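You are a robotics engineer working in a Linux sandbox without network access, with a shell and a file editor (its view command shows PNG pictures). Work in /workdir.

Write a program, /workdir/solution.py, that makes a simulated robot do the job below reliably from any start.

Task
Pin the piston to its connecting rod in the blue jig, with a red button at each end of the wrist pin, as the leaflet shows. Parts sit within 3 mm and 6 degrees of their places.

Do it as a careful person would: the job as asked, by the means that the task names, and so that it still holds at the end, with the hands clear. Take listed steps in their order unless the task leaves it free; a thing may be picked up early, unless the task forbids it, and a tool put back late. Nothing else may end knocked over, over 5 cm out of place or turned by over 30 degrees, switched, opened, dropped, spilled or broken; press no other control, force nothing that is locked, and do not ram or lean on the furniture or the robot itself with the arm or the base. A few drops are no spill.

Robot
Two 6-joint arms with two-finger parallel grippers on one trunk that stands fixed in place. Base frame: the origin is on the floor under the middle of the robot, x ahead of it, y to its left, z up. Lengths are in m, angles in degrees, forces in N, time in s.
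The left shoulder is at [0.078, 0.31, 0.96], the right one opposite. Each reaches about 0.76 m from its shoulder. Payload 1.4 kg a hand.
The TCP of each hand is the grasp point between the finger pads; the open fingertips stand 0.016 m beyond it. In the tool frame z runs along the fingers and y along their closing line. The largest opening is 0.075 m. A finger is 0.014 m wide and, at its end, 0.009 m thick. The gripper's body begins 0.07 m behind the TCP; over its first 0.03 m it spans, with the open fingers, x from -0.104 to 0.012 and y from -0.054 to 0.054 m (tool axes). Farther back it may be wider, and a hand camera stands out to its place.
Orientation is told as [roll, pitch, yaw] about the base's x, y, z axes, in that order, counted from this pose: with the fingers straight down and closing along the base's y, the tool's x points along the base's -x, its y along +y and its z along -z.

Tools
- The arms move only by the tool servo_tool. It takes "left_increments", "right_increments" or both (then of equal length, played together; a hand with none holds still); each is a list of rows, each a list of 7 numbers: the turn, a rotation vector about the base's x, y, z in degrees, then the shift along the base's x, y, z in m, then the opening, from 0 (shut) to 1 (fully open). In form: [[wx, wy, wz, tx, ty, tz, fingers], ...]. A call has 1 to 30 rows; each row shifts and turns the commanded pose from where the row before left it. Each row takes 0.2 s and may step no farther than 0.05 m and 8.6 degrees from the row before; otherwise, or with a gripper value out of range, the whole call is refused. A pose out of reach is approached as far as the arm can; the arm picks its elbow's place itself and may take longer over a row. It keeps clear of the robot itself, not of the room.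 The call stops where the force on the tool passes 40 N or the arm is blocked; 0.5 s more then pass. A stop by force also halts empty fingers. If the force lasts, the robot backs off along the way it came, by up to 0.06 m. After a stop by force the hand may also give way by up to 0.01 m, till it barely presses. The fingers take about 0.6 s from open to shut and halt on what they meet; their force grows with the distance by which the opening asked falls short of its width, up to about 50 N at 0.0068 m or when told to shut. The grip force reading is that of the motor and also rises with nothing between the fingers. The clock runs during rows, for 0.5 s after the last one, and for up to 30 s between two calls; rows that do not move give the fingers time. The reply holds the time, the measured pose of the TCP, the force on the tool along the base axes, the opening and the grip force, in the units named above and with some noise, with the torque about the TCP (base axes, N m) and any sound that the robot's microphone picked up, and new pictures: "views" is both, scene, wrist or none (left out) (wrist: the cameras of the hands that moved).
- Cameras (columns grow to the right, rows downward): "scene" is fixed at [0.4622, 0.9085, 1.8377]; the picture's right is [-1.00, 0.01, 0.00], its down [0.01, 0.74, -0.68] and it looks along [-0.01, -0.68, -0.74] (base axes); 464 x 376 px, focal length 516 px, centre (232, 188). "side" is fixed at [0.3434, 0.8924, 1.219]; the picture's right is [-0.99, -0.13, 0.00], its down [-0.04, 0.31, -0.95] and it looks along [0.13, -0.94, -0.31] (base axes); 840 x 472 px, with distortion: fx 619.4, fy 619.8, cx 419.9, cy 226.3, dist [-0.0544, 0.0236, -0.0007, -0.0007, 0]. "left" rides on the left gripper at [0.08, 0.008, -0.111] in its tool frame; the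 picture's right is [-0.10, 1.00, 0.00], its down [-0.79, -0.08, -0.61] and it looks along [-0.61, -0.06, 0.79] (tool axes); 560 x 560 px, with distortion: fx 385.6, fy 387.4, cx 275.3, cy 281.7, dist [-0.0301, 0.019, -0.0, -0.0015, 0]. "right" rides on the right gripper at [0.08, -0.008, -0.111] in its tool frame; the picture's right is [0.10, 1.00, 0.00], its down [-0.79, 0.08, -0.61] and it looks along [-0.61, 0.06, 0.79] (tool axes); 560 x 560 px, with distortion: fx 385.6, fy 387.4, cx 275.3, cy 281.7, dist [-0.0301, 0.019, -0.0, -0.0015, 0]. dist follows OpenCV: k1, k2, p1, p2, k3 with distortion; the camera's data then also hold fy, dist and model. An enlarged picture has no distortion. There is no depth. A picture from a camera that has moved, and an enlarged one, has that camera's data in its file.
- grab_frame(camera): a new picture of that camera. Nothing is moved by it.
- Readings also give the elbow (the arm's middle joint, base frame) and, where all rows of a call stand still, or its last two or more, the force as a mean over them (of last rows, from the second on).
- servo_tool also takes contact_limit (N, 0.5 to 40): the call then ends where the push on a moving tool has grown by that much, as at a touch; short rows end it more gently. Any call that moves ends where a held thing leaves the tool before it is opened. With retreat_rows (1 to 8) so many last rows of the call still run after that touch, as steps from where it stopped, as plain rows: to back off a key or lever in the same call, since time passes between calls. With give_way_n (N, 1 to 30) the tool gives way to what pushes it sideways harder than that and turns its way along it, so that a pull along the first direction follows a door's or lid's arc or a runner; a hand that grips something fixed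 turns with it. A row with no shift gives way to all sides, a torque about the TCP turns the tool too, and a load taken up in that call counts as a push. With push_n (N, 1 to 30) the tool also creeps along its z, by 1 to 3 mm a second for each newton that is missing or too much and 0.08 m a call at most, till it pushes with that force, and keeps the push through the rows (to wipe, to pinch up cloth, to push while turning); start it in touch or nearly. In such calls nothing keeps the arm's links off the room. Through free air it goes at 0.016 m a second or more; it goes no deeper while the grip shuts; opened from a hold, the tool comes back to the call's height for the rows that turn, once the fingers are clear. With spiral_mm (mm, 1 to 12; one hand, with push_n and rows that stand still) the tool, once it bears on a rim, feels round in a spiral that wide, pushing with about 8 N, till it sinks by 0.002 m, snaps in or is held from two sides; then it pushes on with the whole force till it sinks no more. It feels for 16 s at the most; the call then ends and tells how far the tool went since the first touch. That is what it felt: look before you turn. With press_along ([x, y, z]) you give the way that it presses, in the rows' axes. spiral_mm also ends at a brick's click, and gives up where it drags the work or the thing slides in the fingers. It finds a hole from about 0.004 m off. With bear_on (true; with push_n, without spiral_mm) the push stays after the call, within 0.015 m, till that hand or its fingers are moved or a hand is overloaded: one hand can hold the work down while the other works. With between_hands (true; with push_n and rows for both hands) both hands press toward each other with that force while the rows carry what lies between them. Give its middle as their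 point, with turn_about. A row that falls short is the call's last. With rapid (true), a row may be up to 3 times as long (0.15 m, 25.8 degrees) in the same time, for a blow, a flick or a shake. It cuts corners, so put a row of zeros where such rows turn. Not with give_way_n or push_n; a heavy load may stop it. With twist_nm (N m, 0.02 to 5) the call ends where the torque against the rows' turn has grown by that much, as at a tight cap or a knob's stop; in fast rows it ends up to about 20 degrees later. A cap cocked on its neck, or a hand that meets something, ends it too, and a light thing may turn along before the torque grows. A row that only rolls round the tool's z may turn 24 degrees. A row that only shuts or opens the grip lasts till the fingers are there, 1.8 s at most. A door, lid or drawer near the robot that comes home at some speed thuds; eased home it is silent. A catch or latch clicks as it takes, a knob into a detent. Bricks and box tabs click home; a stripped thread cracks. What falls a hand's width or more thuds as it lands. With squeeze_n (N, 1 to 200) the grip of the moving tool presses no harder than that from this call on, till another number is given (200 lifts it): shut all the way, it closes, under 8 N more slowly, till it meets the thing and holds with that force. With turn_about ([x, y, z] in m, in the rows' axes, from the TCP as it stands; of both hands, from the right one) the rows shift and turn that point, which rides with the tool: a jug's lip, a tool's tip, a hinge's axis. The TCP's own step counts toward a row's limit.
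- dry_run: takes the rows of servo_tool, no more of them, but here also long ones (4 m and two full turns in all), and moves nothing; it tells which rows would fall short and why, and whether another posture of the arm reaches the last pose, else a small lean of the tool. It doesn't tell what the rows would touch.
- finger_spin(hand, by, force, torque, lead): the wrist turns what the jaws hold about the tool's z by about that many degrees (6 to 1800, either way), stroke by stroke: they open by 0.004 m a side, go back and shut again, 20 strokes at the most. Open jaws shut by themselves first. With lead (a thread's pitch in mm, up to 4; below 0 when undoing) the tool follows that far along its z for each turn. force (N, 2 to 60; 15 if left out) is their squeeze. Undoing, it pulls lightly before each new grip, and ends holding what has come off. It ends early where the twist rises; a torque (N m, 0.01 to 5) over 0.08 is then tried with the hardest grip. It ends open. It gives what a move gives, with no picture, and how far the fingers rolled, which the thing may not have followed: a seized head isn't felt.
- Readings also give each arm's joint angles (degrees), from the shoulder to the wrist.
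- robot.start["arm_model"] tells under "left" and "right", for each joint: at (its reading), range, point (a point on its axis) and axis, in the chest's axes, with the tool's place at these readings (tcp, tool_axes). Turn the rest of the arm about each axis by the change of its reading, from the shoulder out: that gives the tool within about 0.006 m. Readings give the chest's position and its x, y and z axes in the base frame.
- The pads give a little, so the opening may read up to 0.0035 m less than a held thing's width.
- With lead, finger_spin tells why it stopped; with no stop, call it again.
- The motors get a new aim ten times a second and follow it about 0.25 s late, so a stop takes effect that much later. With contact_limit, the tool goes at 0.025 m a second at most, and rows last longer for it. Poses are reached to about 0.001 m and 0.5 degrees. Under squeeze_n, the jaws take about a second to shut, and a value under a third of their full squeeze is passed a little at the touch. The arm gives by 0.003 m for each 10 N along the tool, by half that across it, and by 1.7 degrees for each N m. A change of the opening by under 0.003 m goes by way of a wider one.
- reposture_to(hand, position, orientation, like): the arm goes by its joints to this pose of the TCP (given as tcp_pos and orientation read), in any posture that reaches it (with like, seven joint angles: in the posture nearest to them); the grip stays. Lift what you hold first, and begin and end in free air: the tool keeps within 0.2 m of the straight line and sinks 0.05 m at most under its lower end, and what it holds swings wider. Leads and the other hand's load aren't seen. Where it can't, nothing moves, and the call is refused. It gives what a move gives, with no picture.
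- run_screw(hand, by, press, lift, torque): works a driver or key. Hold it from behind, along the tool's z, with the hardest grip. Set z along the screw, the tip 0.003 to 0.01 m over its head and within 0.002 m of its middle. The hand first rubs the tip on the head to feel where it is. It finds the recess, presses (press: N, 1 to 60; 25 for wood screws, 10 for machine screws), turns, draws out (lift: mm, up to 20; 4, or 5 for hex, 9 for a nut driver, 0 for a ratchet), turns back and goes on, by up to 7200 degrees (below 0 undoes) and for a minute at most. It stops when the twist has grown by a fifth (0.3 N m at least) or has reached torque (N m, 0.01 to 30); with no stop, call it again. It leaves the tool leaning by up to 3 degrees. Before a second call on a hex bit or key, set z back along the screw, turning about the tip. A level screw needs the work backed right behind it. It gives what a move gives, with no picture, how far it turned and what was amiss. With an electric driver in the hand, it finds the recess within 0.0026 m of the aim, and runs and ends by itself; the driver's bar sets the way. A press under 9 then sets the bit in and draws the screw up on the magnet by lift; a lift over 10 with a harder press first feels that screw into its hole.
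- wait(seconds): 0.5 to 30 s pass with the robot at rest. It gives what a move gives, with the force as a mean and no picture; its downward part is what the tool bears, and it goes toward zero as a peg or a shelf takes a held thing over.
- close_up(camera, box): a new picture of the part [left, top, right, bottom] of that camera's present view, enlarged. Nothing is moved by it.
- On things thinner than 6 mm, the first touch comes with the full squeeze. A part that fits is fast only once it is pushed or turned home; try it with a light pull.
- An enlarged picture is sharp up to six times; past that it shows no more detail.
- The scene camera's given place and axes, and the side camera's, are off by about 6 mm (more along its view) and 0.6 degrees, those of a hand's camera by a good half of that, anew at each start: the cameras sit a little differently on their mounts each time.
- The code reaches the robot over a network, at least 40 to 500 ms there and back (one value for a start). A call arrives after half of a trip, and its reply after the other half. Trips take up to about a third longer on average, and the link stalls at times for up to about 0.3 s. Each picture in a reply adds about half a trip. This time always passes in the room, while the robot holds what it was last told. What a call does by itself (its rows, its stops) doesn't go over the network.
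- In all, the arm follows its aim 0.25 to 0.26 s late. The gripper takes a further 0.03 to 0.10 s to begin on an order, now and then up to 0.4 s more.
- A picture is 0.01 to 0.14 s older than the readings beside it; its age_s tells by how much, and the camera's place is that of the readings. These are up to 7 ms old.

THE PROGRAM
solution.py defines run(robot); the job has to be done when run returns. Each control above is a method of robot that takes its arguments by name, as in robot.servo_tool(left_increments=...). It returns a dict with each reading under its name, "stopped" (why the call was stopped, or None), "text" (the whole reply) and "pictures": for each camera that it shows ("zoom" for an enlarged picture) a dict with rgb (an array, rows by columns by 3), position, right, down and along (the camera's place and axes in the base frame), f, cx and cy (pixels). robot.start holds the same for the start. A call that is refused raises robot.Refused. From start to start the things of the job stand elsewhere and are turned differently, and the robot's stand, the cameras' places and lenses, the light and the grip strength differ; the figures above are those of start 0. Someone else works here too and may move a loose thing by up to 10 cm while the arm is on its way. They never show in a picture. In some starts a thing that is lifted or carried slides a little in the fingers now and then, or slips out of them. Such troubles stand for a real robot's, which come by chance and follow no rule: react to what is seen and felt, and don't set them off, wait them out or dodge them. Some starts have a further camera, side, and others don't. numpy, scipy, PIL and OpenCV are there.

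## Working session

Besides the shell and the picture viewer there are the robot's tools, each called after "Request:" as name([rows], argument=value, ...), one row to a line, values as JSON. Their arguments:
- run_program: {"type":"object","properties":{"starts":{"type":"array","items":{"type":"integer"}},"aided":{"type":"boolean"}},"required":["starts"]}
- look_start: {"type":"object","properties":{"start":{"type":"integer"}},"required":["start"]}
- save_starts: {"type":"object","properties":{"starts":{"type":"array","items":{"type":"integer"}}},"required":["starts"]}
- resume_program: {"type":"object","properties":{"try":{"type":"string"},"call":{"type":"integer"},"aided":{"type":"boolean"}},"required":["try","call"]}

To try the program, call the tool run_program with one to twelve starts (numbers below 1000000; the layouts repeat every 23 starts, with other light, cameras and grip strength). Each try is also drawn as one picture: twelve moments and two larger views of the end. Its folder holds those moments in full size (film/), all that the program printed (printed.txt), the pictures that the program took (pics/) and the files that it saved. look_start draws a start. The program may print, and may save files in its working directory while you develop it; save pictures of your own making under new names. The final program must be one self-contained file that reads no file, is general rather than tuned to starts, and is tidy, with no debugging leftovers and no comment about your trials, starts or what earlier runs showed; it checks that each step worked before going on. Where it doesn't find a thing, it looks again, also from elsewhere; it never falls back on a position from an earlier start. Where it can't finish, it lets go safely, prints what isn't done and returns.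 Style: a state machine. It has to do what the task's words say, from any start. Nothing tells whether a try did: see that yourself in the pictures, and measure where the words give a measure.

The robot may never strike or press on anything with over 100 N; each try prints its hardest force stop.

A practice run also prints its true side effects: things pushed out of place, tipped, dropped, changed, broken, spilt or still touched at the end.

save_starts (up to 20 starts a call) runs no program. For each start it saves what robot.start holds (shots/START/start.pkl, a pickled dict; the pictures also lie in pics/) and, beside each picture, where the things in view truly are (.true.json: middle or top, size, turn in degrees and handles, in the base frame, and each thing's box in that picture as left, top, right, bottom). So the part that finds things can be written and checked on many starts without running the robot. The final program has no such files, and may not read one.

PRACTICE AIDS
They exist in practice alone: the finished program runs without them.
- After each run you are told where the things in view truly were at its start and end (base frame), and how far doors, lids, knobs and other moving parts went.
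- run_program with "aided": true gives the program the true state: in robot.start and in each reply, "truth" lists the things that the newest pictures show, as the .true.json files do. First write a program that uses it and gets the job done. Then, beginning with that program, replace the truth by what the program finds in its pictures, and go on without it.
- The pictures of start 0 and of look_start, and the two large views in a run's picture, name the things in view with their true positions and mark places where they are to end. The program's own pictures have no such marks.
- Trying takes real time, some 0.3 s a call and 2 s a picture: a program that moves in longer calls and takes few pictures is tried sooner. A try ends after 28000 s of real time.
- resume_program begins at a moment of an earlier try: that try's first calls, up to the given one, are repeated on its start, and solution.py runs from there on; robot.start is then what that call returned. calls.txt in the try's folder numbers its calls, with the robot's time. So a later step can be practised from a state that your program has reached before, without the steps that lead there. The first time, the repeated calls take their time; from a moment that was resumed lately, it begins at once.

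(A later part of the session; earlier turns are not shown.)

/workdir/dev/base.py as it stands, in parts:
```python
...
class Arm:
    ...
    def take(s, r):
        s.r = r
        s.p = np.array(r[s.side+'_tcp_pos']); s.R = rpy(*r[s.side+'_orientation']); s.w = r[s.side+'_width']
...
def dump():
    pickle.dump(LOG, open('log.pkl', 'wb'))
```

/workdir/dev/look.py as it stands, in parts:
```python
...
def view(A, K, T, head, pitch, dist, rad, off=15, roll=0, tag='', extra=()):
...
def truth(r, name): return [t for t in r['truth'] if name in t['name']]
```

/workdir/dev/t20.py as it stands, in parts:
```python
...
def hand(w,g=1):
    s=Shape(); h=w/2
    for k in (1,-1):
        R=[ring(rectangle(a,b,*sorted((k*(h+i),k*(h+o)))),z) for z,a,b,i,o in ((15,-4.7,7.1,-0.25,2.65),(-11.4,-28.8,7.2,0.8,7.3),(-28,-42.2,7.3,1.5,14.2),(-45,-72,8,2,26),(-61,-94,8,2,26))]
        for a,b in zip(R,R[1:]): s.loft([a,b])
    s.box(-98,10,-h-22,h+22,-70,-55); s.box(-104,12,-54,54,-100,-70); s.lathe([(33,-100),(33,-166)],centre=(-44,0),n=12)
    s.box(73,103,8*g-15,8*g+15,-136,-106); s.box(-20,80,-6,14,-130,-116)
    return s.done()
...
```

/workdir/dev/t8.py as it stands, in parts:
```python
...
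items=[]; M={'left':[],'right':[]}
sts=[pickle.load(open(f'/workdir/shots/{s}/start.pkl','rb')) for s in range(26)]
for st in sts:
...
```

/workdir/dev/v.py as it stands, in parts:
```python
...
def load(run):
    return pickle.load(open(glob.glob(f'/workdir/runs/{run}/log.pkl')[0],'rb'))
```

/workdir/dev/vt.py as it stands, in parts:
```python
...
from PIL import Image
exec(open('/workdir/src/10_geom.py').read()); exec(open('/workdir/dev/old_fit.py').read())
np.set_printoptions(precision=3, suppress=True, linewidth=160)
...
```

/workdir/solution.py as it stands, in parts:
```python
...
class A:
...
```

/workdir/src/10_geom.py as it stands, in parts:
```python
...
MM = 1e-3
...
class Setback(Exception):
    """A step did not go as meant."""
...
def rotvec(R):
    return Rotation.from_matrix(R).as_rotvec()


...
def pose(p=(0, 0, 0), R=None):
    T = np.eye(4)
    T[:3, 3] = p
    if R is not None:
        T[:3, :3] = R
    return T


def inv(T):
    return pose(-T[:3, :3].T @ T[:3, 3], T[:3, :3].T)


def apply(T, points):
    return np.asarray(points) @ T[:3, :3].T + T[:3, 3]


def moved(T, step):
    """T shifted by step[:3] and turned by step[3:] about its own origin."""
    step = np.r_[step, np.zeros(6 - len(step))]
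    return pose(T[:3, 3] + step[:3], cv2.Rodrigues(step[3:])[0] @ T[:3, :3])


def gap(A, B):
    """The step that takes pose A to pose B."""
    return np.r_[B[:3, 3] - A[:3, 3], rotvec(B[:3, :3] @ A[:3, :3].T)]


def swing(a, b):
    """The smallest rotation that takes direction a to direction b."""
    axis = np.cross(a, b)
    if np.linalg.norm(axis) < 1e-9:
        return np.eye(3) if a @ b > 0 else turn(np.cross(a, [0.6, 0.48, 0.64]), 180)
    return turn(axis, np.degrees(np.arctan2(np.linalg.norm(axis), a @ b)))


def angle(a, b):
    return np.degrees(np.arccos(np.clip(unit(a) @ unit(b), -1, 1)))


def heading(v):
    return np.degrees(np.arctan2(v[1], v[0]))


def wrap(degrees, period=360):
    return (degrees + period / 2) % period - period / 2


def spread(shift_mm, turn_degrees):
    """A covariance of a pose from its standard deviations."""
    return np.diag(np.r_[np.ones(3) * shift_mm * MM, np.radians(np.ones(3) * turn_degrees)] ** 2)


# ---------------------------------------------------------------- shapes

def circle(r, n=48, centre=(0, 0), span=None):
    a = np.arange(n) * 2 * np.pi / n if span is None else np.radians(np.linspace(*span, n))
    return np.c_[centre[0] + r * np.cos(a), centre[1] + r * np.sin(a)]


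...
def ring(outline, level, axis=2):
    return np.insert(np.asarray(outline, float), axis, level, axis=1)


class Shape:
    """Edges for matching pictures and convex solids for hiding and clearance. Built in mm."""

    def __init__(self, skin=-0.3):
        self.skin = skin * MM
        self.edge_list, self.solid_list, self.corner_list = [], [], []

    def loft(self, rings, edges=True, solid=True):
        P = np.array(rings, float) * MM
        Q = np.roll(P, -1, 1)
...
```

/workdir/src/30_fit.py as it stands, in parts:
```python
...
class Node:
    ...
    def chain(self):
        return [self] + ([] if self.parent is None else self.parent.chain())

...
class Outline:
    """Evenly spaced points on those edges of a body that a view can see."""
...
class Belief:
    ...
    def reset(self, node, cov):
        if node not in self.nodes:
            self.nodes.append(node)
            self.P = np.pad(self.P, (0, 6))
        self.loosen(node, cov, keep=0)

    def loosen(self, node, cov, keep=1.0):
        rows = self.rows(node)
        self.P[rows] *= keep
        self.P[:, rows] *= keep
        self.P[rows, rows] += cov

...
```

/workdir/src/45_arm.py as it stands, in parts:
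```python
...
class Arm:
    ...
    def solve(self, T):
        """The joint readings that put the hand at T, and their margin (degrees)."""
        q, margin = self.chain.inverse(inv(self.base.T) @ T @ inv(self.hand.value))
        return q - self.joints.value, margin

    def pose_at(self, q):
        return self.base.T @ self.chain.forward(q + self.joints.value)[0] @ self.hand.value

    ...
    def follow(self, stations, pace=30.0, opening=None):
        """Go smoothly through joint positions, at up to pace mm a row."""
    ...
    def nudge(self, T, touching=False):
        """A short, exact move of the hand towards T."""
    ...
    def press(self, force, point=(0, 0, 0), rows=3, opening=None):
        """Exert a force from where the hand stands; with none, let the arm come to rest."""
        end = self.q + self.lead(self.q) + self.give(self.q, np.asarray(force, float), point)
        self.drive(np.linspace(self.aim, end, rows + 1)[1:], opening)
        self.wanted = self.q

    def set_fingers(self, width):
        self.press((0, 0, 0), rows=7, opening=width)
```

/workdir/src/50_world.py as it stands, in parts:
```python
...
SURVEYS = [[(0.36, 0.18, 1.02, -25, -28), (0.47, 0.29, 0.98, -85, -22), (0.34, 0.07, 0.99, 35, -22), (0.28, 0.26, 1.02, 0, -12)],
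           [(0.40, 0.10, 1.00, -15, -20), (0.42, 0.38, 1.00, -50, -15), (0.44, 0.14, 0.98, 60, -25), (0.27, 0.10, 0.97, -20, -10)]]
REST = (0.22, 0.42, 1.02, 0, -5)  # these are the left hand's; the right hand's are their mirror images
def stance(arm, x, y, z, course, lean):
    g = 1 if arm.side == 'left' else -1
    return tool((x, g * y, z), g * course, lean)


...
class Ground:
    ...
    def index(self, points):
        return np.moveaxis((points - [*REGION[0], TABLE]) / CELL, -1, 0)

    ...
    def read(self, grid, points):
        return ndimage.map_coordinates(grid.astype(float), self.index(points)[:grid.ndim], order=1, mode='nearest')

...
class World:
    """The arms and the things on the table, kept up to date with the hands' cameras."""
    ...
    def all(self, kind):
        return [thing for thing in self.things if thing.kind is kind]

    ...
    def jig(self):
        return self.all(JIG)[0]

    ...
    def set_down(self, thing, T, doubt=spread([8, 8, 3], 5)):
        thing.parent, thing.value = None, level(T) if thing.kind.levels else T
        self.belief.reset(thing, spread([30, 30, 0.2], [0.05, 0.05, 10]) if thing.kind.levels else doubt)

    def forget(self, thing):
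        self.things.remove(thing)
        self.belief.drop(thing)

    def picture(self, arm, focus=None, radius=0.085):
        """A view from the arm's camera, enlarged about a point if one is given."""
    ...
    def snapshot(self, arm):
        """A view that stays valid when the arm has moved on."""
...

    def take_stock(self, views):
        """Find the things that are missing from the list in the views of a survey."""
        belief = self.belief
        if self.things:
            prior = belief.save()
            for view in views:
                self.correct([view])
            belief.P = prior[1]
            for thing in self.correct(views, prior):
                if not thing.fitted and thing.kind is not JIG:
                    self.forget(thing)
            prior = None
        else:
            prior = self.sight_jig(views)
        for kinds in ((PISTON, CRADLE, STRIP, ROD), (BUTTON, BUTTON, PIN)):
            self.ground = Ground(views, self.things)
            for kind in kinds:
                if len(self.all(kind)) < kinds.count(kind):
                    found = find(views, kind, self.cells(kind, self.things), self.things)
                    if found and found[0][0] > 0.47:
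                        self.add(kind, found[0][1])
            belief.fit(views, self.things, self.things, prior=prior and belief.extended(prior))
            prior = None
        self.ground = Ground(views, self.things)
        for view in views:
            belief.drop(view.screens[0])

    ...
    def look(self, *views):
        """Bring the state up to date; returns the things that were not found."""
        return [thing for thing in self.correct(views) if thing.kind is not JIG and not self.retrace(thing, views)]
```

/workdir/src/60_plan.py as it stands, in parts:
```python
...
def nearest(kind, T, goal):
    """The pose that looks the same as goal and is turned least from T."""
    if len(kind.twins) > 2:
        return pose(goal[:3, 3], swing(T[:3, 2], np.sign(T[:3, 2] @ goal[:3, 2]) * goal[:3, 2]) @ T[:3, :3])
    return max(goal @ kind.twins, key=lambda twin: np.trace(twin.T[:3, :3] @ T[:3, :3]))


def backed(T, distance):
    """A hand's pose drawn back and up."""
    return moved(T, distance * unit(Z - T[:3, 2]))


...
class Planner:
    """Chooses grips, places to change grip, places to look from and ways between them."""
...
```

```bash
cd /workdir; cat > src/70_job.py <<'EOF'


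# ---------------------------------------------------------------- the job

class Step:
    """One picture of the leaflet. Lengths are in mm, from the part's final place back along its way in."""

    def __init__(self, text, kind, in_piston, height, way, nose, mouth, release):
        self.text, self.kind, self.in_piston, self.way = text, kind, in_piston, way
        self.height, self.nose, self.mouth, self.release = height * MM, nose * MM, mouth * MM, release * MM


STEPS = [Step('the first button on the peg', BUTTON, False, 24, Z, 9, 8.9, 0),
         Step('the piston over that button', PISTON, False, 64.8, Z, 49.8, 18, 0),
         Step('the rod between the bosses', ROD, True, -1.1, X, 0, 36.4, 0),
         Step('the pin through piston and rod', PIN, True, -0.3, Z, 31.5, 81.6, 40),
         Step('the second button on the pin', BUTTON, True, 40.2, Z, 9, 18.6, 13)]


class Job:
    """A state machine: each state is a method that returns the next one."""

    def __init__(self, robot):
        self.world = World(robot)
        self.planner = Planner(self.world)
        self.fitted, self.part, self.arm, self.leg = [], None, None, None
        self.surveys, self.setbacks, self.shunned = 0, 0, []

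    def run(self, state):
        while state:
            state = self.attempt(state)

    def attempt(self, state):
        try:
            return state()
        except Setback as trouble:
            print(f'Setback: {trouble}.')
            return None

    @property
    def step(self):
        return STEPS[len(self.fitted)]

    def place(self, step, depth=0.0):
        """Where the step's part belongs, drawn back by depth."""
        T = jig = self.world.jig.T
        if step.in_piston:
            T = nearest(PISTON, jig, self.fitted[1].T)
        return pose(apply(T, step.height * Z), (jig if step.kind is ROD else T)[:3, :3]) @ pose(depth * step.way)

    def offset(self, step, part):
        """How far the part still has to go, how far its nose is off its way, and its tilt."""
        goal = self.place(step)
        T = inv(goal) @ nearest(step.kind, goal, part.T)
        nose = apply(T, -step.nose * step.way) + step.nose * step.way
        depth = nose @ step.way
        return depth, nose - depth * step.way, np.degrees(np.linalg.norm(rotvec(T[:3, :3])))

    def route(self, part):
        step = self.step
        entry = self.place(step, step.mouth + 0.012)[:3, 3] - self.place(step, step.release)[:3, 3]
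        return self.planner.route(part, self.place(step, step.release), entry, self.shunned)

    # ------------------------------------------------------------ moves

    def go(self, arm, q, opening=None):
        """Take the arm to a joint position through free air, with the other arm out of the way."""
        other = self.world.other(arm)
        stations, lack = self.planner.way(arm, q)
        rest = other.solve(stance(other, *REST))[0]
        if lack > 0.004 and abs(other.q - rest).max() > 0.1:
            other.follow(self.planner.way(other, rest)[0])
            stations, lack = self.planner.way(arm, q)
        if lack > 0.025:
            raise Setback(f'the {arm.side} arm has no free way')
        arm.follow(stations, 30 if arm.held is None else 22, opening)

    def go_to(self, arm, T, opening=None):
        q, margin = arm.solve(T)
        if margin < 0:
            raise Setback(f'the {arm.side} arm cannot reach its aim')
        self.go(arm, q, opening)

    def see(self, *views):
        self.world.doubt(self.part)
        if self.part in self.world.look(*views):
            raise Setback(f'the {self.part.kind.name} is not where it was expected')

    def let_go(self):
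        arm, part = self.arm, self.part
        arm.bearing = False
        arm.press((0, 0, 0))
        T = part.T
        arm.set_fingers(round(arm.width) + 12)
        arm.held = None
        self.world.set_down(part, T, spread(2, 3))
        arm.follow([arm.solve(backed(arm.hand.T, d))[0] for d in (0.02, HOVER)], 12)

    # ------------------------------------------------------------ states

    def survey(self):
        world, views = self.world, []
        for arm in world.arms:
            arm.follow([arm.solve(stance(arm, *REST))[0]], opening=FULL_OPENING)
        for arm in world.arms:
            for spot in SURVEYS[self.surveys % len(SURVEYS)]:
                arm.follow([arm.solve(stance(arm, *spot))[0]])
                views.append(world.snapshot(arm))
            arm.follow([arm.solve(stance(arm, *REST))[0]])
        self.surveys += 1
        world.take_stock(views)
        return self.choose

    def choose(self):
        if len(self.fitted) == len(STEPS):
            return self.finish
        parts = [part for part in self.world.all(self.step.kind) if not part.fitted]
        if not parts:
            raise Setback(f'no {self.step.kind.name} was found')
        self.part = max(parts, key=lambda part: abs(part.T[2, 2]))
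        return self.fetch

    def fetch(self):
        world, part = self.world, self.part
        arm, grip, planned, _ = self.route(part)[0]
        self.arm = arm
        self.go_to(arm, backed(planned @ grip.T, HOVER), grip.opening)
        arm.wanted = arm.q
        for distance in (0.018, 0, 0, 0, 0):
            self.see(world.picture(arm))
            seen = nearest(part.kind, planned, part.T)
            change, miss = gap(planned, seen), gap(arm.hand.T, seen @ grip.T)
            if np.linalg.norm(change[:3]) > 0.02 or np.linalg.norm(change[3:]) > 0.25:
                arm.nudge(backed(arm.hand.T, 0.03))
                return self.fetch
            if (abs(miss[:3] @ arm.hand.T[:3, :3]) < np.array([1.5, 2.5, 1.5]) * MM).all():
                break
            arm.nudge(backed(seen @ grip.T, distance))
        arm.set_fingers(0)
        if abs(arm.width + 1.5 - grip.width) > 5:
            raise Setback(f'the fingers missed the {part.kind.name}')
        world.take(arm, part, seen, grip.T)
        arm.follow([arm.solve(moved(arm.hand.T, d * Z))[0] for d in (0.02, HOVER)], 10)
        return self.carry

    def carry(self):
        self.see(self.world.picture(self.arm))
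        legs = self.route(self.part)
        self.leg = legs[0]
        return self.park if len(legs) > 1 else self.present

    def park(self):
        arm, part, T = self.arm, self.part, self.leg[3]
        self.go_to(arm, moved(T, HOVER * Z) @ inv(part.value))
        for height in (0.015, 0.002):
            self.see(self.world.picture(arm))
            arm.nudge(moved(nearest(part.kind, part.T, T), height * Z) @ inv(part.value))
        arm.bearing = False
        arm.press(-2 * Z)
        self.let_go()
        self.see(self.world.picture(arm))
        return self.fetch

    def present(self):
        """Bring the part before its place, under the eye of the other arm."""
        arm, part, step = self.arm, self.part, self.step
        other, twin = self.world.other(arm), inv(self.place(step, step.release)) @ self.leg[3]
        hands = [self.place(step, depth) @ twin @ inv(part.value) for depth in (step.mouth + 0.016, step.release)]
        hands.insert(0, moved(hands[0], 0.025 * Z))
        busy = list(arm.solve(np.array(hands))[0])
        mouth = self.place(step, step.mouth - step.nose)
        lookout = self.planner.lookout(other, apply(mouth, np.vstack([ring(circle(0.014, 6), z) for z in (0.002, 0.012)])), busy)
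        if lookout is not None:
            self.go(other, lookout, FULL_OPENING)
        self.go(arm, busy[0])
        arm.wanted = arm.q
        return self.seat

    def watch(self):
        focus = self.place(self.step, self.step.mouth - self.step.nose)[:3, 3]
        self.see(*(self.world.picture(arm, focus) for arm in self.world.arms))
        return self.offset(self.step, self.part)

    def aim(self, depth):
        return nearest(self.part.kind, self.part.T, self.place(self.step, depth)) @ inv(self.part.value)

    def seat(self):
        arm, step = self.arm, self.step
        self.watch()
        arm.nudge(self.aim(step.mouth + 0.012))
        self.watch()
        for _ in range(5):
            arm.nudge(self.aim(step.mouth + 0.004))
            depth, aside, tilt = self.watch()
            if np.linalg.norm(aside) < 0.9 * MM and tilt < 1.5:
                break
        for _ in range(14):
            arm.nudge(self.aim(max(depth - (0.006 if depth > step.mouth - 0.003 else 0.015), step.release - 0.002)), touching=True)
            depth, aside, tilt = self.watch()
            if depth < step.release + 0.0012:
                break
        else:
            raise Setback(f'the {step.kind.name} did not go in')
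        self.let_go()
        return self.check

    def check(self):
        depth, aside, tilt = self.watch()
        if abs(depth) > 0.002 or np.linalg.norm(aside) > 0.002 or tilt > 4:
            raise Setback(f'the {self.part.kind.name} does not sit right')
        self.part.fitted = True
        self.fitted.append(self.part)
        return self.choose

    def finish(self):
        for arm in self.world.arms:
            self.go_to(arm, stance(arm, *REST), FULL_OPENING)


def run(robot):
    job = Job(robot)
    job.run(job.survey)
EOF
python3 - <<'EOF'
import re
p='/workdir/src/50_world.py'; s=open(p).read()
s=s.replace('''    def forget(self, thing):''','''    def take(self, arm, thing, seen, grip):
        """The fingers have shut on a thing that was seen at a pose, and have drawn it straight between them."""
        T, closing = inv(arm.hand.T) @ seen, grip[:3, 1]
        middle = apply(T, grip[:3, 3])
        R = swing(T[:3, :3] @ closing, Y) @ T[:3, :3]
        thing.parent, thing.value = arm.hand, pose(middle * [1, 0, 1] - R @ grip[:3, 3], R)
        self.belief.reset(thing, hinged(spread([2, 0.6, 2], [1.5, 4, 1.5]), thing.value[:3, 3]))
        arm.held, arm.bearing = thing, True

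    def doubt(self, part):
        """Allow for a part having slid in the fingers or been nudged."""
        for thing in self.things:
            if thing.parent is not None:
                self.belief.loosen(thing, hinged(spread([1, 0.15, 1], [0.4, 2, 0.4]), thing.value[:3, 3]))
            elif thing is part:
                self.belief.loosen(thing, spread([1.5, 1.5, 0.3], 1.5))
            elif thing.fitted:
                self.belief.loosen(thing, spread([0.3, 0.3, 0.1], 0.3))

    def forget(self, thing):''')
open(p,'w').write(s)
p='/workdir/src/10_geom.py'; s=open(p).read()
s=s.replace('''

# ---------------------------------------------------------------- shapes
''','''

def hinged(cov, lever):
    """The same covariance for an origin that lies at lever from the centre of the turns."""
    J = np.eye(6)
    J[:3, 3:] = np.cross(np.eye(3), lever).T
    return J @ cov @ J.T


# ---------------------------------------------------------------- shapes
''',1)
open(p,'w').write(s)
EOF
cat > dev/wrap.py <<'EOF'


# ================================================================ development only
import pickle, json, os, time, traceback, io
cv2.setNumThreads(1)
np.set_printoptions(precision=1, suppress=True, linewidth=200)
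U6=np.array([1e3,1e3,1e3,57.3,57.3,57.3])
OPT=json.load(open('/workdir/dev/opt.json'))
LOG=open('log.txt','w',buffering=1)
def log(*a): print(*a,file=LOG)
class Proxy:
    def __init__(s,robot): s.r,s.start,s.n,s.Refused,s.truth,s.t=robot,robot.start,0,robot.Refused,[],0
    def __getattr__(s,name):
        f=getattr(s.r,name)
        def call(**kw):
            s.n+=1; rep=f(**kw); s.t=rep.get('t',s.t); s.last=rep
            if rep.get('pictures') and 'truth' in rep: s.truth=s.truth[-12:]+[(s.n,t) for t in rep['truth']]
            if rep.get('stopped') or 'sound' in rep and rep['sound']: log('   !!',s.n,rep.get('stopped'),rep.get('sound'))
            return rep
        return call
KINDS={k.name:k for k in (JIG,CRADLE,STRIP,PISTON,ROD,PIN,BUTTON)}
class Pk(pickle.Pickler):
    def persistent_id(s,o):
        if isinstance(o,Proxy): return ('robot',)
        if isinstance(o,Kind): return ('kind',o.name)
        if isinstance(o,Step): return ('step',STEPS.index(o))
        if isinstance(o,Shape):
            for k in KINDS.values():
                if k.shape is o: return ('shape',k.name)
        if isinstance(o,type) and globals().get(o.__name__) is o and o.__module__==Job.__module__: return ('class',o.__name__)
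        if isinstance(o,functools._lru_cache_wrapper): return ('fwd',)
class Un(pickle.Unpickler):
    def persistent_load(s,p):
        return {'robot':lambda:s.robot,'kind':lambda n:KINDS[n],'shape':lambda n:KINDS[n].shape,'class':lambda n:globals()[n],'fwd':lambda:None,'step':lambda i:STEPS[i]}[p[0]](*p[1:])
def thaw(path,robot):
    u=Un(open(path,'rb')); u.robot=robot; job,state,n=u.load()
    robot.start=pickle.load(open(os.path.dirname(path)+'/start.pkl','rb')); robot.n=n
    for a in job.world.arms: a.joints.forward=functools.lru_cache(maxsize=32)(a.chain.forward)
    fresh=Job(robot)
    for k,v in fresh.__dict__.items(): job.__dict__.setdefault(k,v)
    for k,v in fresh.world.__dict__.items(): job.world.__dict__.setdefault(k,v)
    for a,b in zip(job.world.arms,fresh.world.arms):
        for k,v in b.__dict__.items(): a.__dict__.setdefault(k,v)
    return job,state
def overlay(view,things,extra=()):
    im=view.rgb.copy()
    for b in (*things,*extra):
        o=Outline(view,b,things,500)
        for u in np.rint(o.pixels).astype(int): im[u[1],u[0]]=(0,255,0) if b in things else (255,255,0)
    return im
def true_err(W,b):
    R=W.robot; c=apply(b.T,[{PISTON:-0.0085,ROD:0.0835}.get(b.kind,0),0,0]); ts=[np.array(x['centre']) for n,x in R.truth if n>=R.n-1 and x['name'].endswith(b.kind.name)]
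    return min((c-x for x in ts),key=np.linalg.norm)*1e3 if ts else None
def wrapm(cls,name):
    def deco(f):
        old=getattr(cls,name); g=lambda s,*a,**k: f(old,s,*a,**k); g.__name__=name; setattr(cls,name,g)
    return deco
def save_views(W,views,tag=''):
    for i,v in enumerate(views): cv2.imwrite(f'v{W.robot.n:03d}_{i}{tag}.jpg',overlay(v,W.things,[a.hand for a in W.arms if a.camera is v.camera])[::-1,::-1,::-1],[1,88])
@wrapm(World,'look')
def _(old,W,*views):
    t=time.time(); lost=old(W,*views); save_views(W,views)
    log(f'  look #{W.robot.n} {time.time()-t:.1f}s',' '.join(f'{b.kind.name[:3]}{b.quality:.2f}/{b.shown:.1f}' for b in W.things if getattr(b,'shown',0)>0.05),'LOST '+str([b.kind.name for b in lost]) if lost else '',
        *(['err',true_err(W,JOB.part)] if W.robot.truth and JOB.part else []))
    return lost
@wrapm(World,'take_stock')
def _(old,W,views):
    t=time.time()
    try: old(W,views)
    finally: save_views(W,views,'s')
    log(f'  stock {time.time()-t:.0f}s',*[f'{b.kind.name} {b.p*1e3} up{angle(b.T[:3,2],Z):.0f};' for b in W.things])
@wrapm(Job,'offset')
def _(old,J,step,part):
    r=old(J,step,part); log(f'    offset depth {r[0]*1e3:.1f} (mouth {step.mouth*1e3:.0f}) aside {r[1]*1e3} tilt {r[2]:.1f}'); return r
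def tell(T):
    z=T[:3,2]; return '(%.2f %.2f lean %.0f to %.0f%s)'%(T[0,3],T[1,3],angle(z,-Z),heading(z),'' if T[2,0]<0 else ' back')
@wrapm(Planner,'route')
def _(old,P,*a,**k):
    t=time.time(); legs=old(P,*a,**k); log(f'  route {time.time()-t:.1f}s',' | '.join(f'{a.side[0]} w{g.width:.0f} {tell(A@g.T)}->{tell(B@g.T)}' for a,g,A,B in legs)); return legs
@wrapm(Planner,'way')
def _(old,P,arm,q):
    t=time.time(); r=old(P,arm,q); log(f'  way {arm.side[0]} {time.time()-t:.1f}s to {tell(arm.pose_at(q))} n{len(r[0])} lack {r[1]*1e3:.0f}'); return r
@wrapm(Arm,'nudge')
def _(old,A,T,*a,**k):
    g0=gap(A.hand.T,T)*U6; old(A,T,*a,**k); log(f'  nudge #{A.robot.n} {A.side[0]} want {g0} left {gap(A.hand.T,T)*U6} bias {np.degrees(A.bias)} F {np.array(A.robot.last[A.side+"_contact_force"])}')
@wrapm(Arm,'follow')
def _(old,A,st,*a,**k):
    old(A,st,*a,**k); log(f'  follow #{A.robot.n} {A.side[0]} left {gap(A.hand.T,A.pose_at(st[-1]))*U6} bias {np.degrees(A.bias)} w {A.width:.1f} F {np.array(A.robot.last[A.side+"_contact_force"])}')
@wrapm(Arm,'press')
def _(old,A,force,*a,**k):
    T=A.hand.T; old(A,force,*a,**k); log(f'  press #{A.robot.n} {A.side[0]} {np.array(force,float)} moved {gap(T,A.hand.T)*U6} w {A.width:.1f} F {np.array(A.robot.last[A.side+"_contact_force"])}')
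@wrapm(Job,'attempt')
def _(old,J,state):
    R=J.world.robot; log(f'== {state.__name__} #{R.n} t={R.t:.0f} cpu={time.process_time():.0f} step {len(J.fitted)}')
    with open(f'cp_{R.n}.pkl','wb') as f: Pk(f).dump((J,state.__name__,R.n))
    if [state.__name__,len(J.fitted)]==OPT.get('stop'): return None
    return old(J,state)
_print=print
def print(*a,**k):
    if 'file' not in k: _print('  >>',*a,file=LOG)
    _print(*a,**k)
def run(robot):
    global JOB
    R=Proxy(robot)
    try:
        if OPT.get('resume'): JOB,state=thaw(OPT['resume'],R)
        else: JOB,state=Job(R),'survey'
        pickle.dump(R.start,open('start.pkl','wb'))
        if OPT.get('script'): exec(open(OPT['script']).read(),globals())
        else: JOB.run(getattr(JOB,OPT.get('state') or state))
    except Exception: log(traceback.format_exc()); _print(traceback.format_exc()[-600:])
    log('end',R.n,R.t,time.process_time())
EOF
cat > dev/mk.sh <<'EOF'
#!/bin/bash
# mk.sh 'json options'  -> dev build;  mk.sh final -> clean build
cd /workdir
if [ "$1" = final ]; then cat src/[0-9]*.py > solution.py; else cat src/[0-9]*.py dev/wrap.py > solution.py; echo "${1:-{\}}" > dev/opt.json; fi
python3 -m py_compile solution.py && echo built $(wc -l < solution.py) $(cat dev/opt.json)
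EOF
chmod +x dev/mk.sh; dev/mk.sh
```

```text
built 1847 {}
```

Request:
run_program(starts=[99,100], aided=true)

```text
start 99: the program ran to its end; ended at 289 s after 111 calls; force stops 0; side effects: none; picture: runs/016_start99/film.png
truly, at the start (base frame, m): red pin button middle [0.461, 0.208, 0.741], turned -95.0 degrees; forged piston middle [0.518, 0.348, 0.78], turned -2.0 degrees; bushed connecting rod middle [0.369, -0.091, 0.742], turned -16.0 degrees; steel wrist pin middle [0.331, 0.1, 0.761], turned -19.0 degrees; red pin button middle [0.464, 0.044, 0.739], turned -80.0 degrees; scrap tray middle [0.425, 0.53, 0.744], turned -90.0 degrees
truly, at the end (base frame, m): red pin button middle [0.461, 0.208, 0.741], turned -95.0 degrees; forged piston middle [0.518, 0.348, 0.78], turned -2.0 degrees; bushed connecting rod middle [0.369, -0.091, 0.742], turned -16.0 degrees; steel wrist pin middle [0.331, 0.1, 0.761], turned -19.0 degrees; red pin button middle [0.56, 0.148, 0.754], turned -76.0 degrees; piston leaflet middle [0.777, 0.019, 0.863], turned -105.0 degrees; scrap tray middle [0.425, 0.53, 0.744], turned -90.0 degrees; rusty gear middle [0.575, 0.57, 0.764], turned -90.0 degrees; gear carton middle [0.575, 0.57, 0.74], turned -90.0 degrees
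Setback: the button does not sit right.

start 100: the program ran to its end; ended at 368 s after 165 calls; force stops 0; side effects: new piston is still touched; picture: runs/016_start100/film.png
truly, at the start (base frame, m): red pin button middle [0.48, 0.199, 0.739], turned 44.0 degrees; forged piston middle [0.347, 0.348, 0.781], turned 36.0 degrees; bushed connecting rod middle [0.358, -0.119, 0.742], turned -154.0 degrees; steel wrist pin middle [0.421, 0.088, 0.761], turned -10.0 degrees; red pin button middle [0.399, 0.002, 0.742], turned 65.0 degrees; scrap tray middle [0.376, 0.451, 0.744], turned -94.0 degrees; rusty gear middle [0.525, 0.47, 0.764], turned -90.0 degrees; gear carton middle [0.525, 0.47, 0.74], turned -90.0 degrees; black cover nut middle [0.457, 0.577, 0.827], turned -90.0 degrees; black cover nut middle [0.492, 0.577, 0.827], turned -90.0 degrees; piston leaflet middle [0.72, 0.087, 0.863], turned -78.0 degrees
truly, at the end (base frame, m): red pin button middle [0.516, 0.075, 0.754], turned -90.0 degrees; forged piston middle [0.514, 0.083, 0.814], turned -90.0 degrees; bushed connecting rod middle [0.358, -0.119, 0.742], turned -154.0 degrees; steel wrist pin middle [0.421, 0.088, 0.761], turned -10.0 degrees; red pin button middle [0.399, 0.002, 0.742], turned 65.0 degrees; piston leaflet middle [0.72, 0.087, 0.863], turned -78.0 degrees; rusty gear middle [0.525, 0.47, 0.764], turned -90.0 degrees; scrap tray middle [0.38, 0.446, 0.744], turned -92.0 degrees; gear carton middle [0.525, 0.47, 0.74], turned -90.0 degrees
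Setback: the piston did not go in.
```

```bash
cd /workdir/runs; cut -c1-230 016_start99/log.txt | tail -n +12
```

```text
  follow #26 r left [-1.8 -0.9 -0.9  0.1  0.5  0.4] bias [-0.  -0.3  0.2  0.2 -0.1 -0.3] w 75.0 F [2.2 2.4 1.7]
  follow #28 r left [ 1.  -0.6  2.8 -0.2 -0.5 -0.2] bias [-0.1 -0.3  0.2  0.3 -0.2 -0.2] w 75.0 F [0.8 1.6 0.9]
  stock 63s jig [557.8 177.8 729.8] up0; piston [519.3 350.9 779.4] up1; cradle [408.4 302.3 729.7] up0; strip [408.6 157.7 730.6] up0; rod [283.7 -65.3 739.6] up0; button [457.6  47.3 737.9] up3; button [455.6 210.8 738.4] up9; p
== choose #28 t=107 cpu=65 step 0
== fetch #28 t=107 cpu=65 step 0
  route 2.4s l w23 (0.46 0.05 lean 18 to 17)->(0.56 0.18 lean 15 to -15)
  way l 0.1s to (0.45 0.04 lean 18 to 17) n1 lack 0
  follow #30 l left [-0.3  2.2 -1.8  0.3  0.2  0.5] bias [ 0.1  0.1 -0.1 -0.1  0.2  0.3] w 38.8 F [-3.3  2.2  0.1]
  look #31 0.5s jig0.83/0.7 str0.76/0.4 but0.76/1.0 but0.58/0.1  err [-6.   2.9 -1.4]
  nudge #32 l want [  3.5   2.8 -32.   -0.3   2.2   0.3] left [-2.8  2.8 -1.7  0.5  0.7 -0.3] bias [0.1 0.  0.2 0.1 0.1 0.3] F [-2.   1.9  0.6]
  look #33 0.5s jig0.81/0.5 str0.71/0.3 but0.79/1.0  err [-5.4  2.9 -1.9]
  nudge #34 l want [  0.6   4.6 -19.3   0.4   1.   -0.2] left [ 0.6  1.8 -8.7  0.1  0.4 -0.2] bias [-0.   0.6  0.1 -0.4  0.1  0.2] F [-5.6  3.2  4.4]
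  look #35 0.5s jig0.79/0.4 str0.68/0.3 but0.80/1.0  err [-4.9  3.1 -2.2]
  nudge #36 l want [ 1.3  2.8 -9.9 -0.1  0.5 -0.1] left [  0.9   3.  -10.3   0.2   0.4   0.1] bias [-0.   0.7  0.1 -0.5  0.1  0.1] F [-7.1  3.   5.7]
  look #37 0.4s jig0.80/0.4 str0.70/0.3 but0.80/1.0  err [-4.6  3.2 -2.5]
  nudge #38 l want [  1.6   2.9 -10.2   0.2   0.4   0.1] left [  1.7   2.8 -11.    0.4   0.1   0.2] bias [-0.   0.7  0.1 -1.4  0.2  0.1] F [-7.3  2.8  5.3]
  look #39 0.4s jig0.81/0.4 str0.71/0.3 but0.80/1.0  err [-4.5  3.3 -2.5]
  nudge #40 l want [  1.8   2.9 -10.7   0.4  -0.1   0.2] left [ 2.   2.4 -9.9  0.3 -0.1  0.2] bias [-0.1  0.7  0.2 -1.5  0.2  0.1] F [-0.9 -1.4  6.6]
  press #41 l [0. 0. 0.] moved [ 3.7 -2.7  0.  -0.6 -0.8 -0. ] w 21.6 F [-4.8  2.3  4.8]
  follow #42 l left [-0.5 -0.7 13.3 -0.3 -0.4 -0.1] bias [-0.1 -0.6 -0.  -0.4  0.2  0.1] w 21.6 F [-0.9  0.3 -2.2]
== carry #42 t=170 cpu=70 step 0
  look #43 0.6s jig0.82/0.7 str0.74/0.3 but0.83/0.7  err [-4.3  2.9 -2.5]
  route 1.5s l w22 (0.46 0.04 lean 16 to 15)->(0.56 0.18 lean 15 to -89)
== present #43 t=170 cpu=72 step 0
  way r 0.1s to (0.50 0.01 lean 38 to 75) n1 lack 0
  follow #45 r left [ -4.2 108.1 -28.4   4.   -3.4  12.5] bias [ 8.1  7.3 -6.  -4.5 -2.7 -1.2] w 75.0 F [-5.8 -2.7 -2.2]
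  way l 1.0s to (0.56 0.18 lean 15 to -89) n5 lack 1
  follow #50 l left [ -26.8   93.2   30.6    6.3    0.2 -107.9] bias [-0.1 -0.6 18.1  4.4  0.2  0.1] w 21.6 F [ 0.2 -1.1  0.4]
== seat #50 t=195 cpu=75 step 0
  look #52 0.9s jig0.66/0.6 pis0.79/0.1 but0.66/1.1  err [ 7.4  2.5 -1.3]
    offset depth 18.8 (mouth 9) aside [91.3 34.7  0. ] tilt 4.8
  nudge #53 l want [-32.3  89.9   2.4   2.5   4.1   0. ] left [-25.4  87.2   3.7   2.2   3.   -5.2] bias [ -0.2 -10.2  36.4  -3.6  -1.2  -6.7] F [-4.2  1.6  0.2]
  look #55 0.8s jig0.66/0.6 pis0.78/0.1 but0.67/1.1  err [ 8.9  4.  -4.7]
    offset depth 16.4 (mouth 9) aside [87.6 31.   0. ] tilt 3.4
  nudge #56 l want [-29.2  86.7  -3.3   1.5   3.1   0. ] left [-17.3 100.2   3.   -0.7   3.   -1.7] bias [ -3.6 -16.2  47.4  -9.4  -3.3  -9.5] F [-2.9  3.4  0.9]
  look #58 0.9s jig0.51/0.5 but0.78/0.9  err [ 7.9 -0.9 -1.3]
    offset depth 10.8 (mouth 9) aside [100.2  20.1   0. ] tilt 3.1
  nudge #59 l want [-18.4 100.9   2.2  -1.2   2.9  -0. ] left [11.2 88.6 11.8  0.2  2.  -0.2] bias [ -6.  -14.1  42.   -6.1  -3.8 -12. ] F [ 5.  -2.2 -2. ]
  look #61 0.6s jig0.73/0.5 pis0.74/0.1 but0.84/0.9  err [-6.5  3.3 -0.7]
    offset depth 1.4 (mouth 9) aside [ 91.4 -14.5   0. ] tilt 1.5
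  nudge #62 l want [15.3 91.4 11.5  0.1  1.5 -0. ] left [32.3 68.6  9.9  1.   0.2 -0.3] bias [ -7.7 -11.5  36.5  -3.7  -3.5 -13.8] F [ 5.7 -3.1 -1.2]
  look #64 0.9s jig0.68/0.4 pis0.78/0.1 but0.85/1.1  err [-6.4  2.4 -1.4]
    offset depth 1.7 (mouth 9) aside [ 70.3 -32.9   0. ] tilt 0.6
  nudge #65 l want [32.7 70.  11.2  0.5 -0.1  0. ] left [40.2 54.  10.1  2.3 -1.2 -0.3] bias [ -8.9  -9.2  32.1  -1.6  -2.8 -15.2] F [ 5.  -2.5 -1.3]
  look #67 0.7s jig0.61/0.5 but0.85/1.3  err [-6.2  1.9 -1.1]
    offset depth 2.1 (mouth 9) aside [ 56. -41.   0.] tilt 2.5
  nudge #68 l want [40.2 54.9 10.9  2.  -1.4  0. ] left [36.5 38.4 10.4  1.9 -1.7 -0.1] bias [ -9.6  -7.6  29.1  -1.5  -2.1 -16. ] F [ 0.1 -1.  -2.9]
  look #70 0.6s jig0.59/0.5 pis0.67/0.1 but0.85/1.4  err [-5.9  2.6 -1.5]
    offset depth 2.6 (mouth 9) aside [ 40.2 -36.7   0. ] tilt 2.1
  nudge #71 l want [35.9 39.4 -4.6  1.5 -1.4  0. ] left [28.9 28.5 -7.1  1.6 -1.1  0. ] bias [ -9.6  -7.6  29.1  -1.5  -2.1 -16. ] F [-5.2  1.1  1. ]
  look #73 0.6s jig0.58/0.5 pis0.61/0.1 but0.84/1.4  err [-6.5  2.5 -1.7]
    offset depth 5.4 (mouth 9) aside [ 29.4 -29.2   0. ] tilt 1.8
  nudge #74 l want [28.6 28.7 -7.4  1.4 -1.1  0. ] left [16.5 26.6 -9.   2.1  0.7  0.3] bias [ -9.6  -7.6  29.1  -1.5  -2.1 -16. ] F [-5.1  0.8 -0.1]
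  look #76 0.6s jig0.58/0.5 pis0.60/0.2 but0.84/1.4  err [-6.5  2.8 -1.7]
    offset depth 6.4 (mouth 9) aside [ 28.4 -16.1   0. ] tilt 2.2
  nudge #77 l want [16.3 27.3 -6.   2.1  0.5  0. ] left [ 8.8 25.  -7.7  2.4  1.9  0.4] bias [ -9.6  -7.6  29.1  -1.5  -2.1 -16. ] F [ 1.7 -0.6  0.4]
  look #79 1.0s jig0.59/0.5 pis0.59/0.2 but0.85/1.4  err [-6.5  3.2 -2.2]
    offset depth 7.9 (mouth 9) aside [26.2 -7.8  0. ] tilt 3.1
  nudge #80 l want [ 8.9 25.  -5.9  2.2  2.1  0. ] left [ 3.6 23.4 -7.9  2.7  2.6  0.2] bias [ -9.6  -7.6  29.1  -1.5  -2.1 -16. ] F [ 3.5 -2.2 -0.8]
  look #82 1.0s jig0.59/0.5 pis0.65/0.2 but0.85/1.4  err [-5.9  3.5 -1.7]
    offset depth 9.5 (mouth 9) aside [25.2 -2.2  0. ] tilt 3.6
  nudge #83 l want [ 3.5 23.7 -5.9  2.6  2.5  0. ] left [ 0.1 23.4 -6.5  3.1  3.1  0.2] bias [ -9.6  -7.6  29.1  -1.5  -2.1 -16. ] F [ 1.1 -0.8  0.1]
  look #85 1.0s jig0.60/0.5 pis0.61/0.2 but0.85/1.4  err [-6.4  3.2 -1.9]
    offset depth 10.3 (mouth 9) aside [24.9  1.5  0. ] tilt 4.3
  nudge #86 l want [ 0.1 23.2 -5.9  3.   3.   0. ] left [ 0.2 22.3 -5.   3.   2.9 -0.1] bias [ -9.6  -7.6  29.1  -1.5  -2.1 -16. ] F [-5.6  1.6 -0.2]
  look #88 1.0s jig0.58/0.5 pis0.60/0.2 but0.85/1.4  err [-6.4  4.5 -2.5]
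    offset depth 9.6 (mouth 9) aside [24.1  1.5  0. ] tilt 4.1
  nudge #89 l want [-0.1 22.5 -5.9  3.   2.9  0. ] left [-0.6 22.6 -6.4  3.   3.   0. ] bias [ -9.6  -7.6  29.1  -1.5  -2.1 -16. ] F [-1.1 -0.4  0.8]
  look #91 0.8s jig0.59/0.5 pis0.59/0.2 but0.85/1.4  err [-6.4  5.4 -2.5]
    offset depth 9.6 (mouth 9) aside [24.2  1.7  0. ] tilt 4.2
  nudge #92 l want [-0.2 22.5 -5.9  3.   2.9  0. ] left [ 0.1 21.4 -5.4  2.9  2.8 -0. ] bias [ -9.6  -7.6  29.1  -1.5  -2.1 -16. ] F [-4.9  0.2 -0.5]
  look #94 0.8s jig0.58/0.5 pis0.63/0.2 but0.85/1.4  err [-6.5  6.4 -2.8]
    offset depth 9.3 (mouth 9) aside [23.5  1.8  0. ] tilt 4.1
  nudge #95 l want [-0.5 21.8 -5.9  3.   2.8  0. ] left [-1.  21.9 -6.4  3.   2.9  0. ] bias [ -9.6  -7.6  29.1  -1.5  -2.1 -16. ] F [ 1.1 -0.4  0.9]
  look #97 0.8s jig0.59/0.5 pis0.60/0.2 but0.85/1.4  err [-6.6  7.8 -1.8]
    offset depth 9.4 (mouth 9) aside [23.4  1.8  0. ] tilt 4.1
  nudge #98 l want [-0.6 21.7 -5.9  3.   2.8  0. ] left [ 0.2 21.1 -3.4  2.9  2.8 -0. ] bias [ -9.6  -7.6  29.1  -1.5  -2.1 -16. ] F [-1.1  0.5  0.6]
  look #100 0.8s jig0.58/0.5 pis0.62/0.2 but0.84/1.4  err [-7.   8.4 -2.7]
    offset depth 7.5 (mouth 9) aside [22.9  1.5  0. ] tilt 4.0
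  nudge #101 l want [-0.4 21.3 -5.9  2.9  2.8  0. ] left [ 2.  21.4 -1.7  2.9  2.6  0.1] bias [ -9.6  -7.6  29.1  -1.5  -2.1 -16. ] F [ 3.9 -2.1  1.5]
  look #103 0.7s jig0.58/0.5 pis0.57/0.2 but0.84/1.4  err [-6.2  9.2 -2.7]
    offset depth 2.5 (mouth 9) aside [22.3 -1.   0. ] tilt 3.8
  nudge #104 l want [ 1.9 20.6 -4.4  2.9  2.3  0. ] left [ 4.1 20.  -1.4  3.   2.1 -0. ] bias [ -9.6  -7.6  29.1  -1.5  -2.1 -16. ] F [ 4.7 -2.6  2.3]
  look #106 1.0s jig0.58/0.5 pis0.57/0.2 but0.84/1.3  err [-6.2  9.1 -2.3]
    offset depth -1.1 (mouth 9) aside [21.4 -3.1  0. ] tilt 3.6
  press #107 l [0. 0. 0.] moved [-1.3 -4.4  0.6 -1.1 -1.8 -0. ] w 21.6 F [ 4.1 -0.3  3.2]
  press #108 l [0. 0. 0.] moved [-10.6  -6.  -11.1  -0.8  -0.4   0. ] w 33.4 F [ 2.4 -1.2 -1.5]
  follow #109 l left [ 6.1  7.5 15.8  0.2  1.2  0.1] bias [ -9.6  -7.2  29.1   3.   -2.1 -16. ] w 33.4 F [ 1.1  0.3 -2. ]
== check #109 t=288 cpu=91 step 0
  look #111 1.0s jig0.58/0.6 pis0.65/0.1 but0.79/1.7  err [-6.   9.7 -2.2]
    offset depth -1.4 (mouth 9) aside [23.7 -4.7  0. ] tilt 20.8
  >> Setback: the button does not sit right.
end 111 287.9 92.362854874
```

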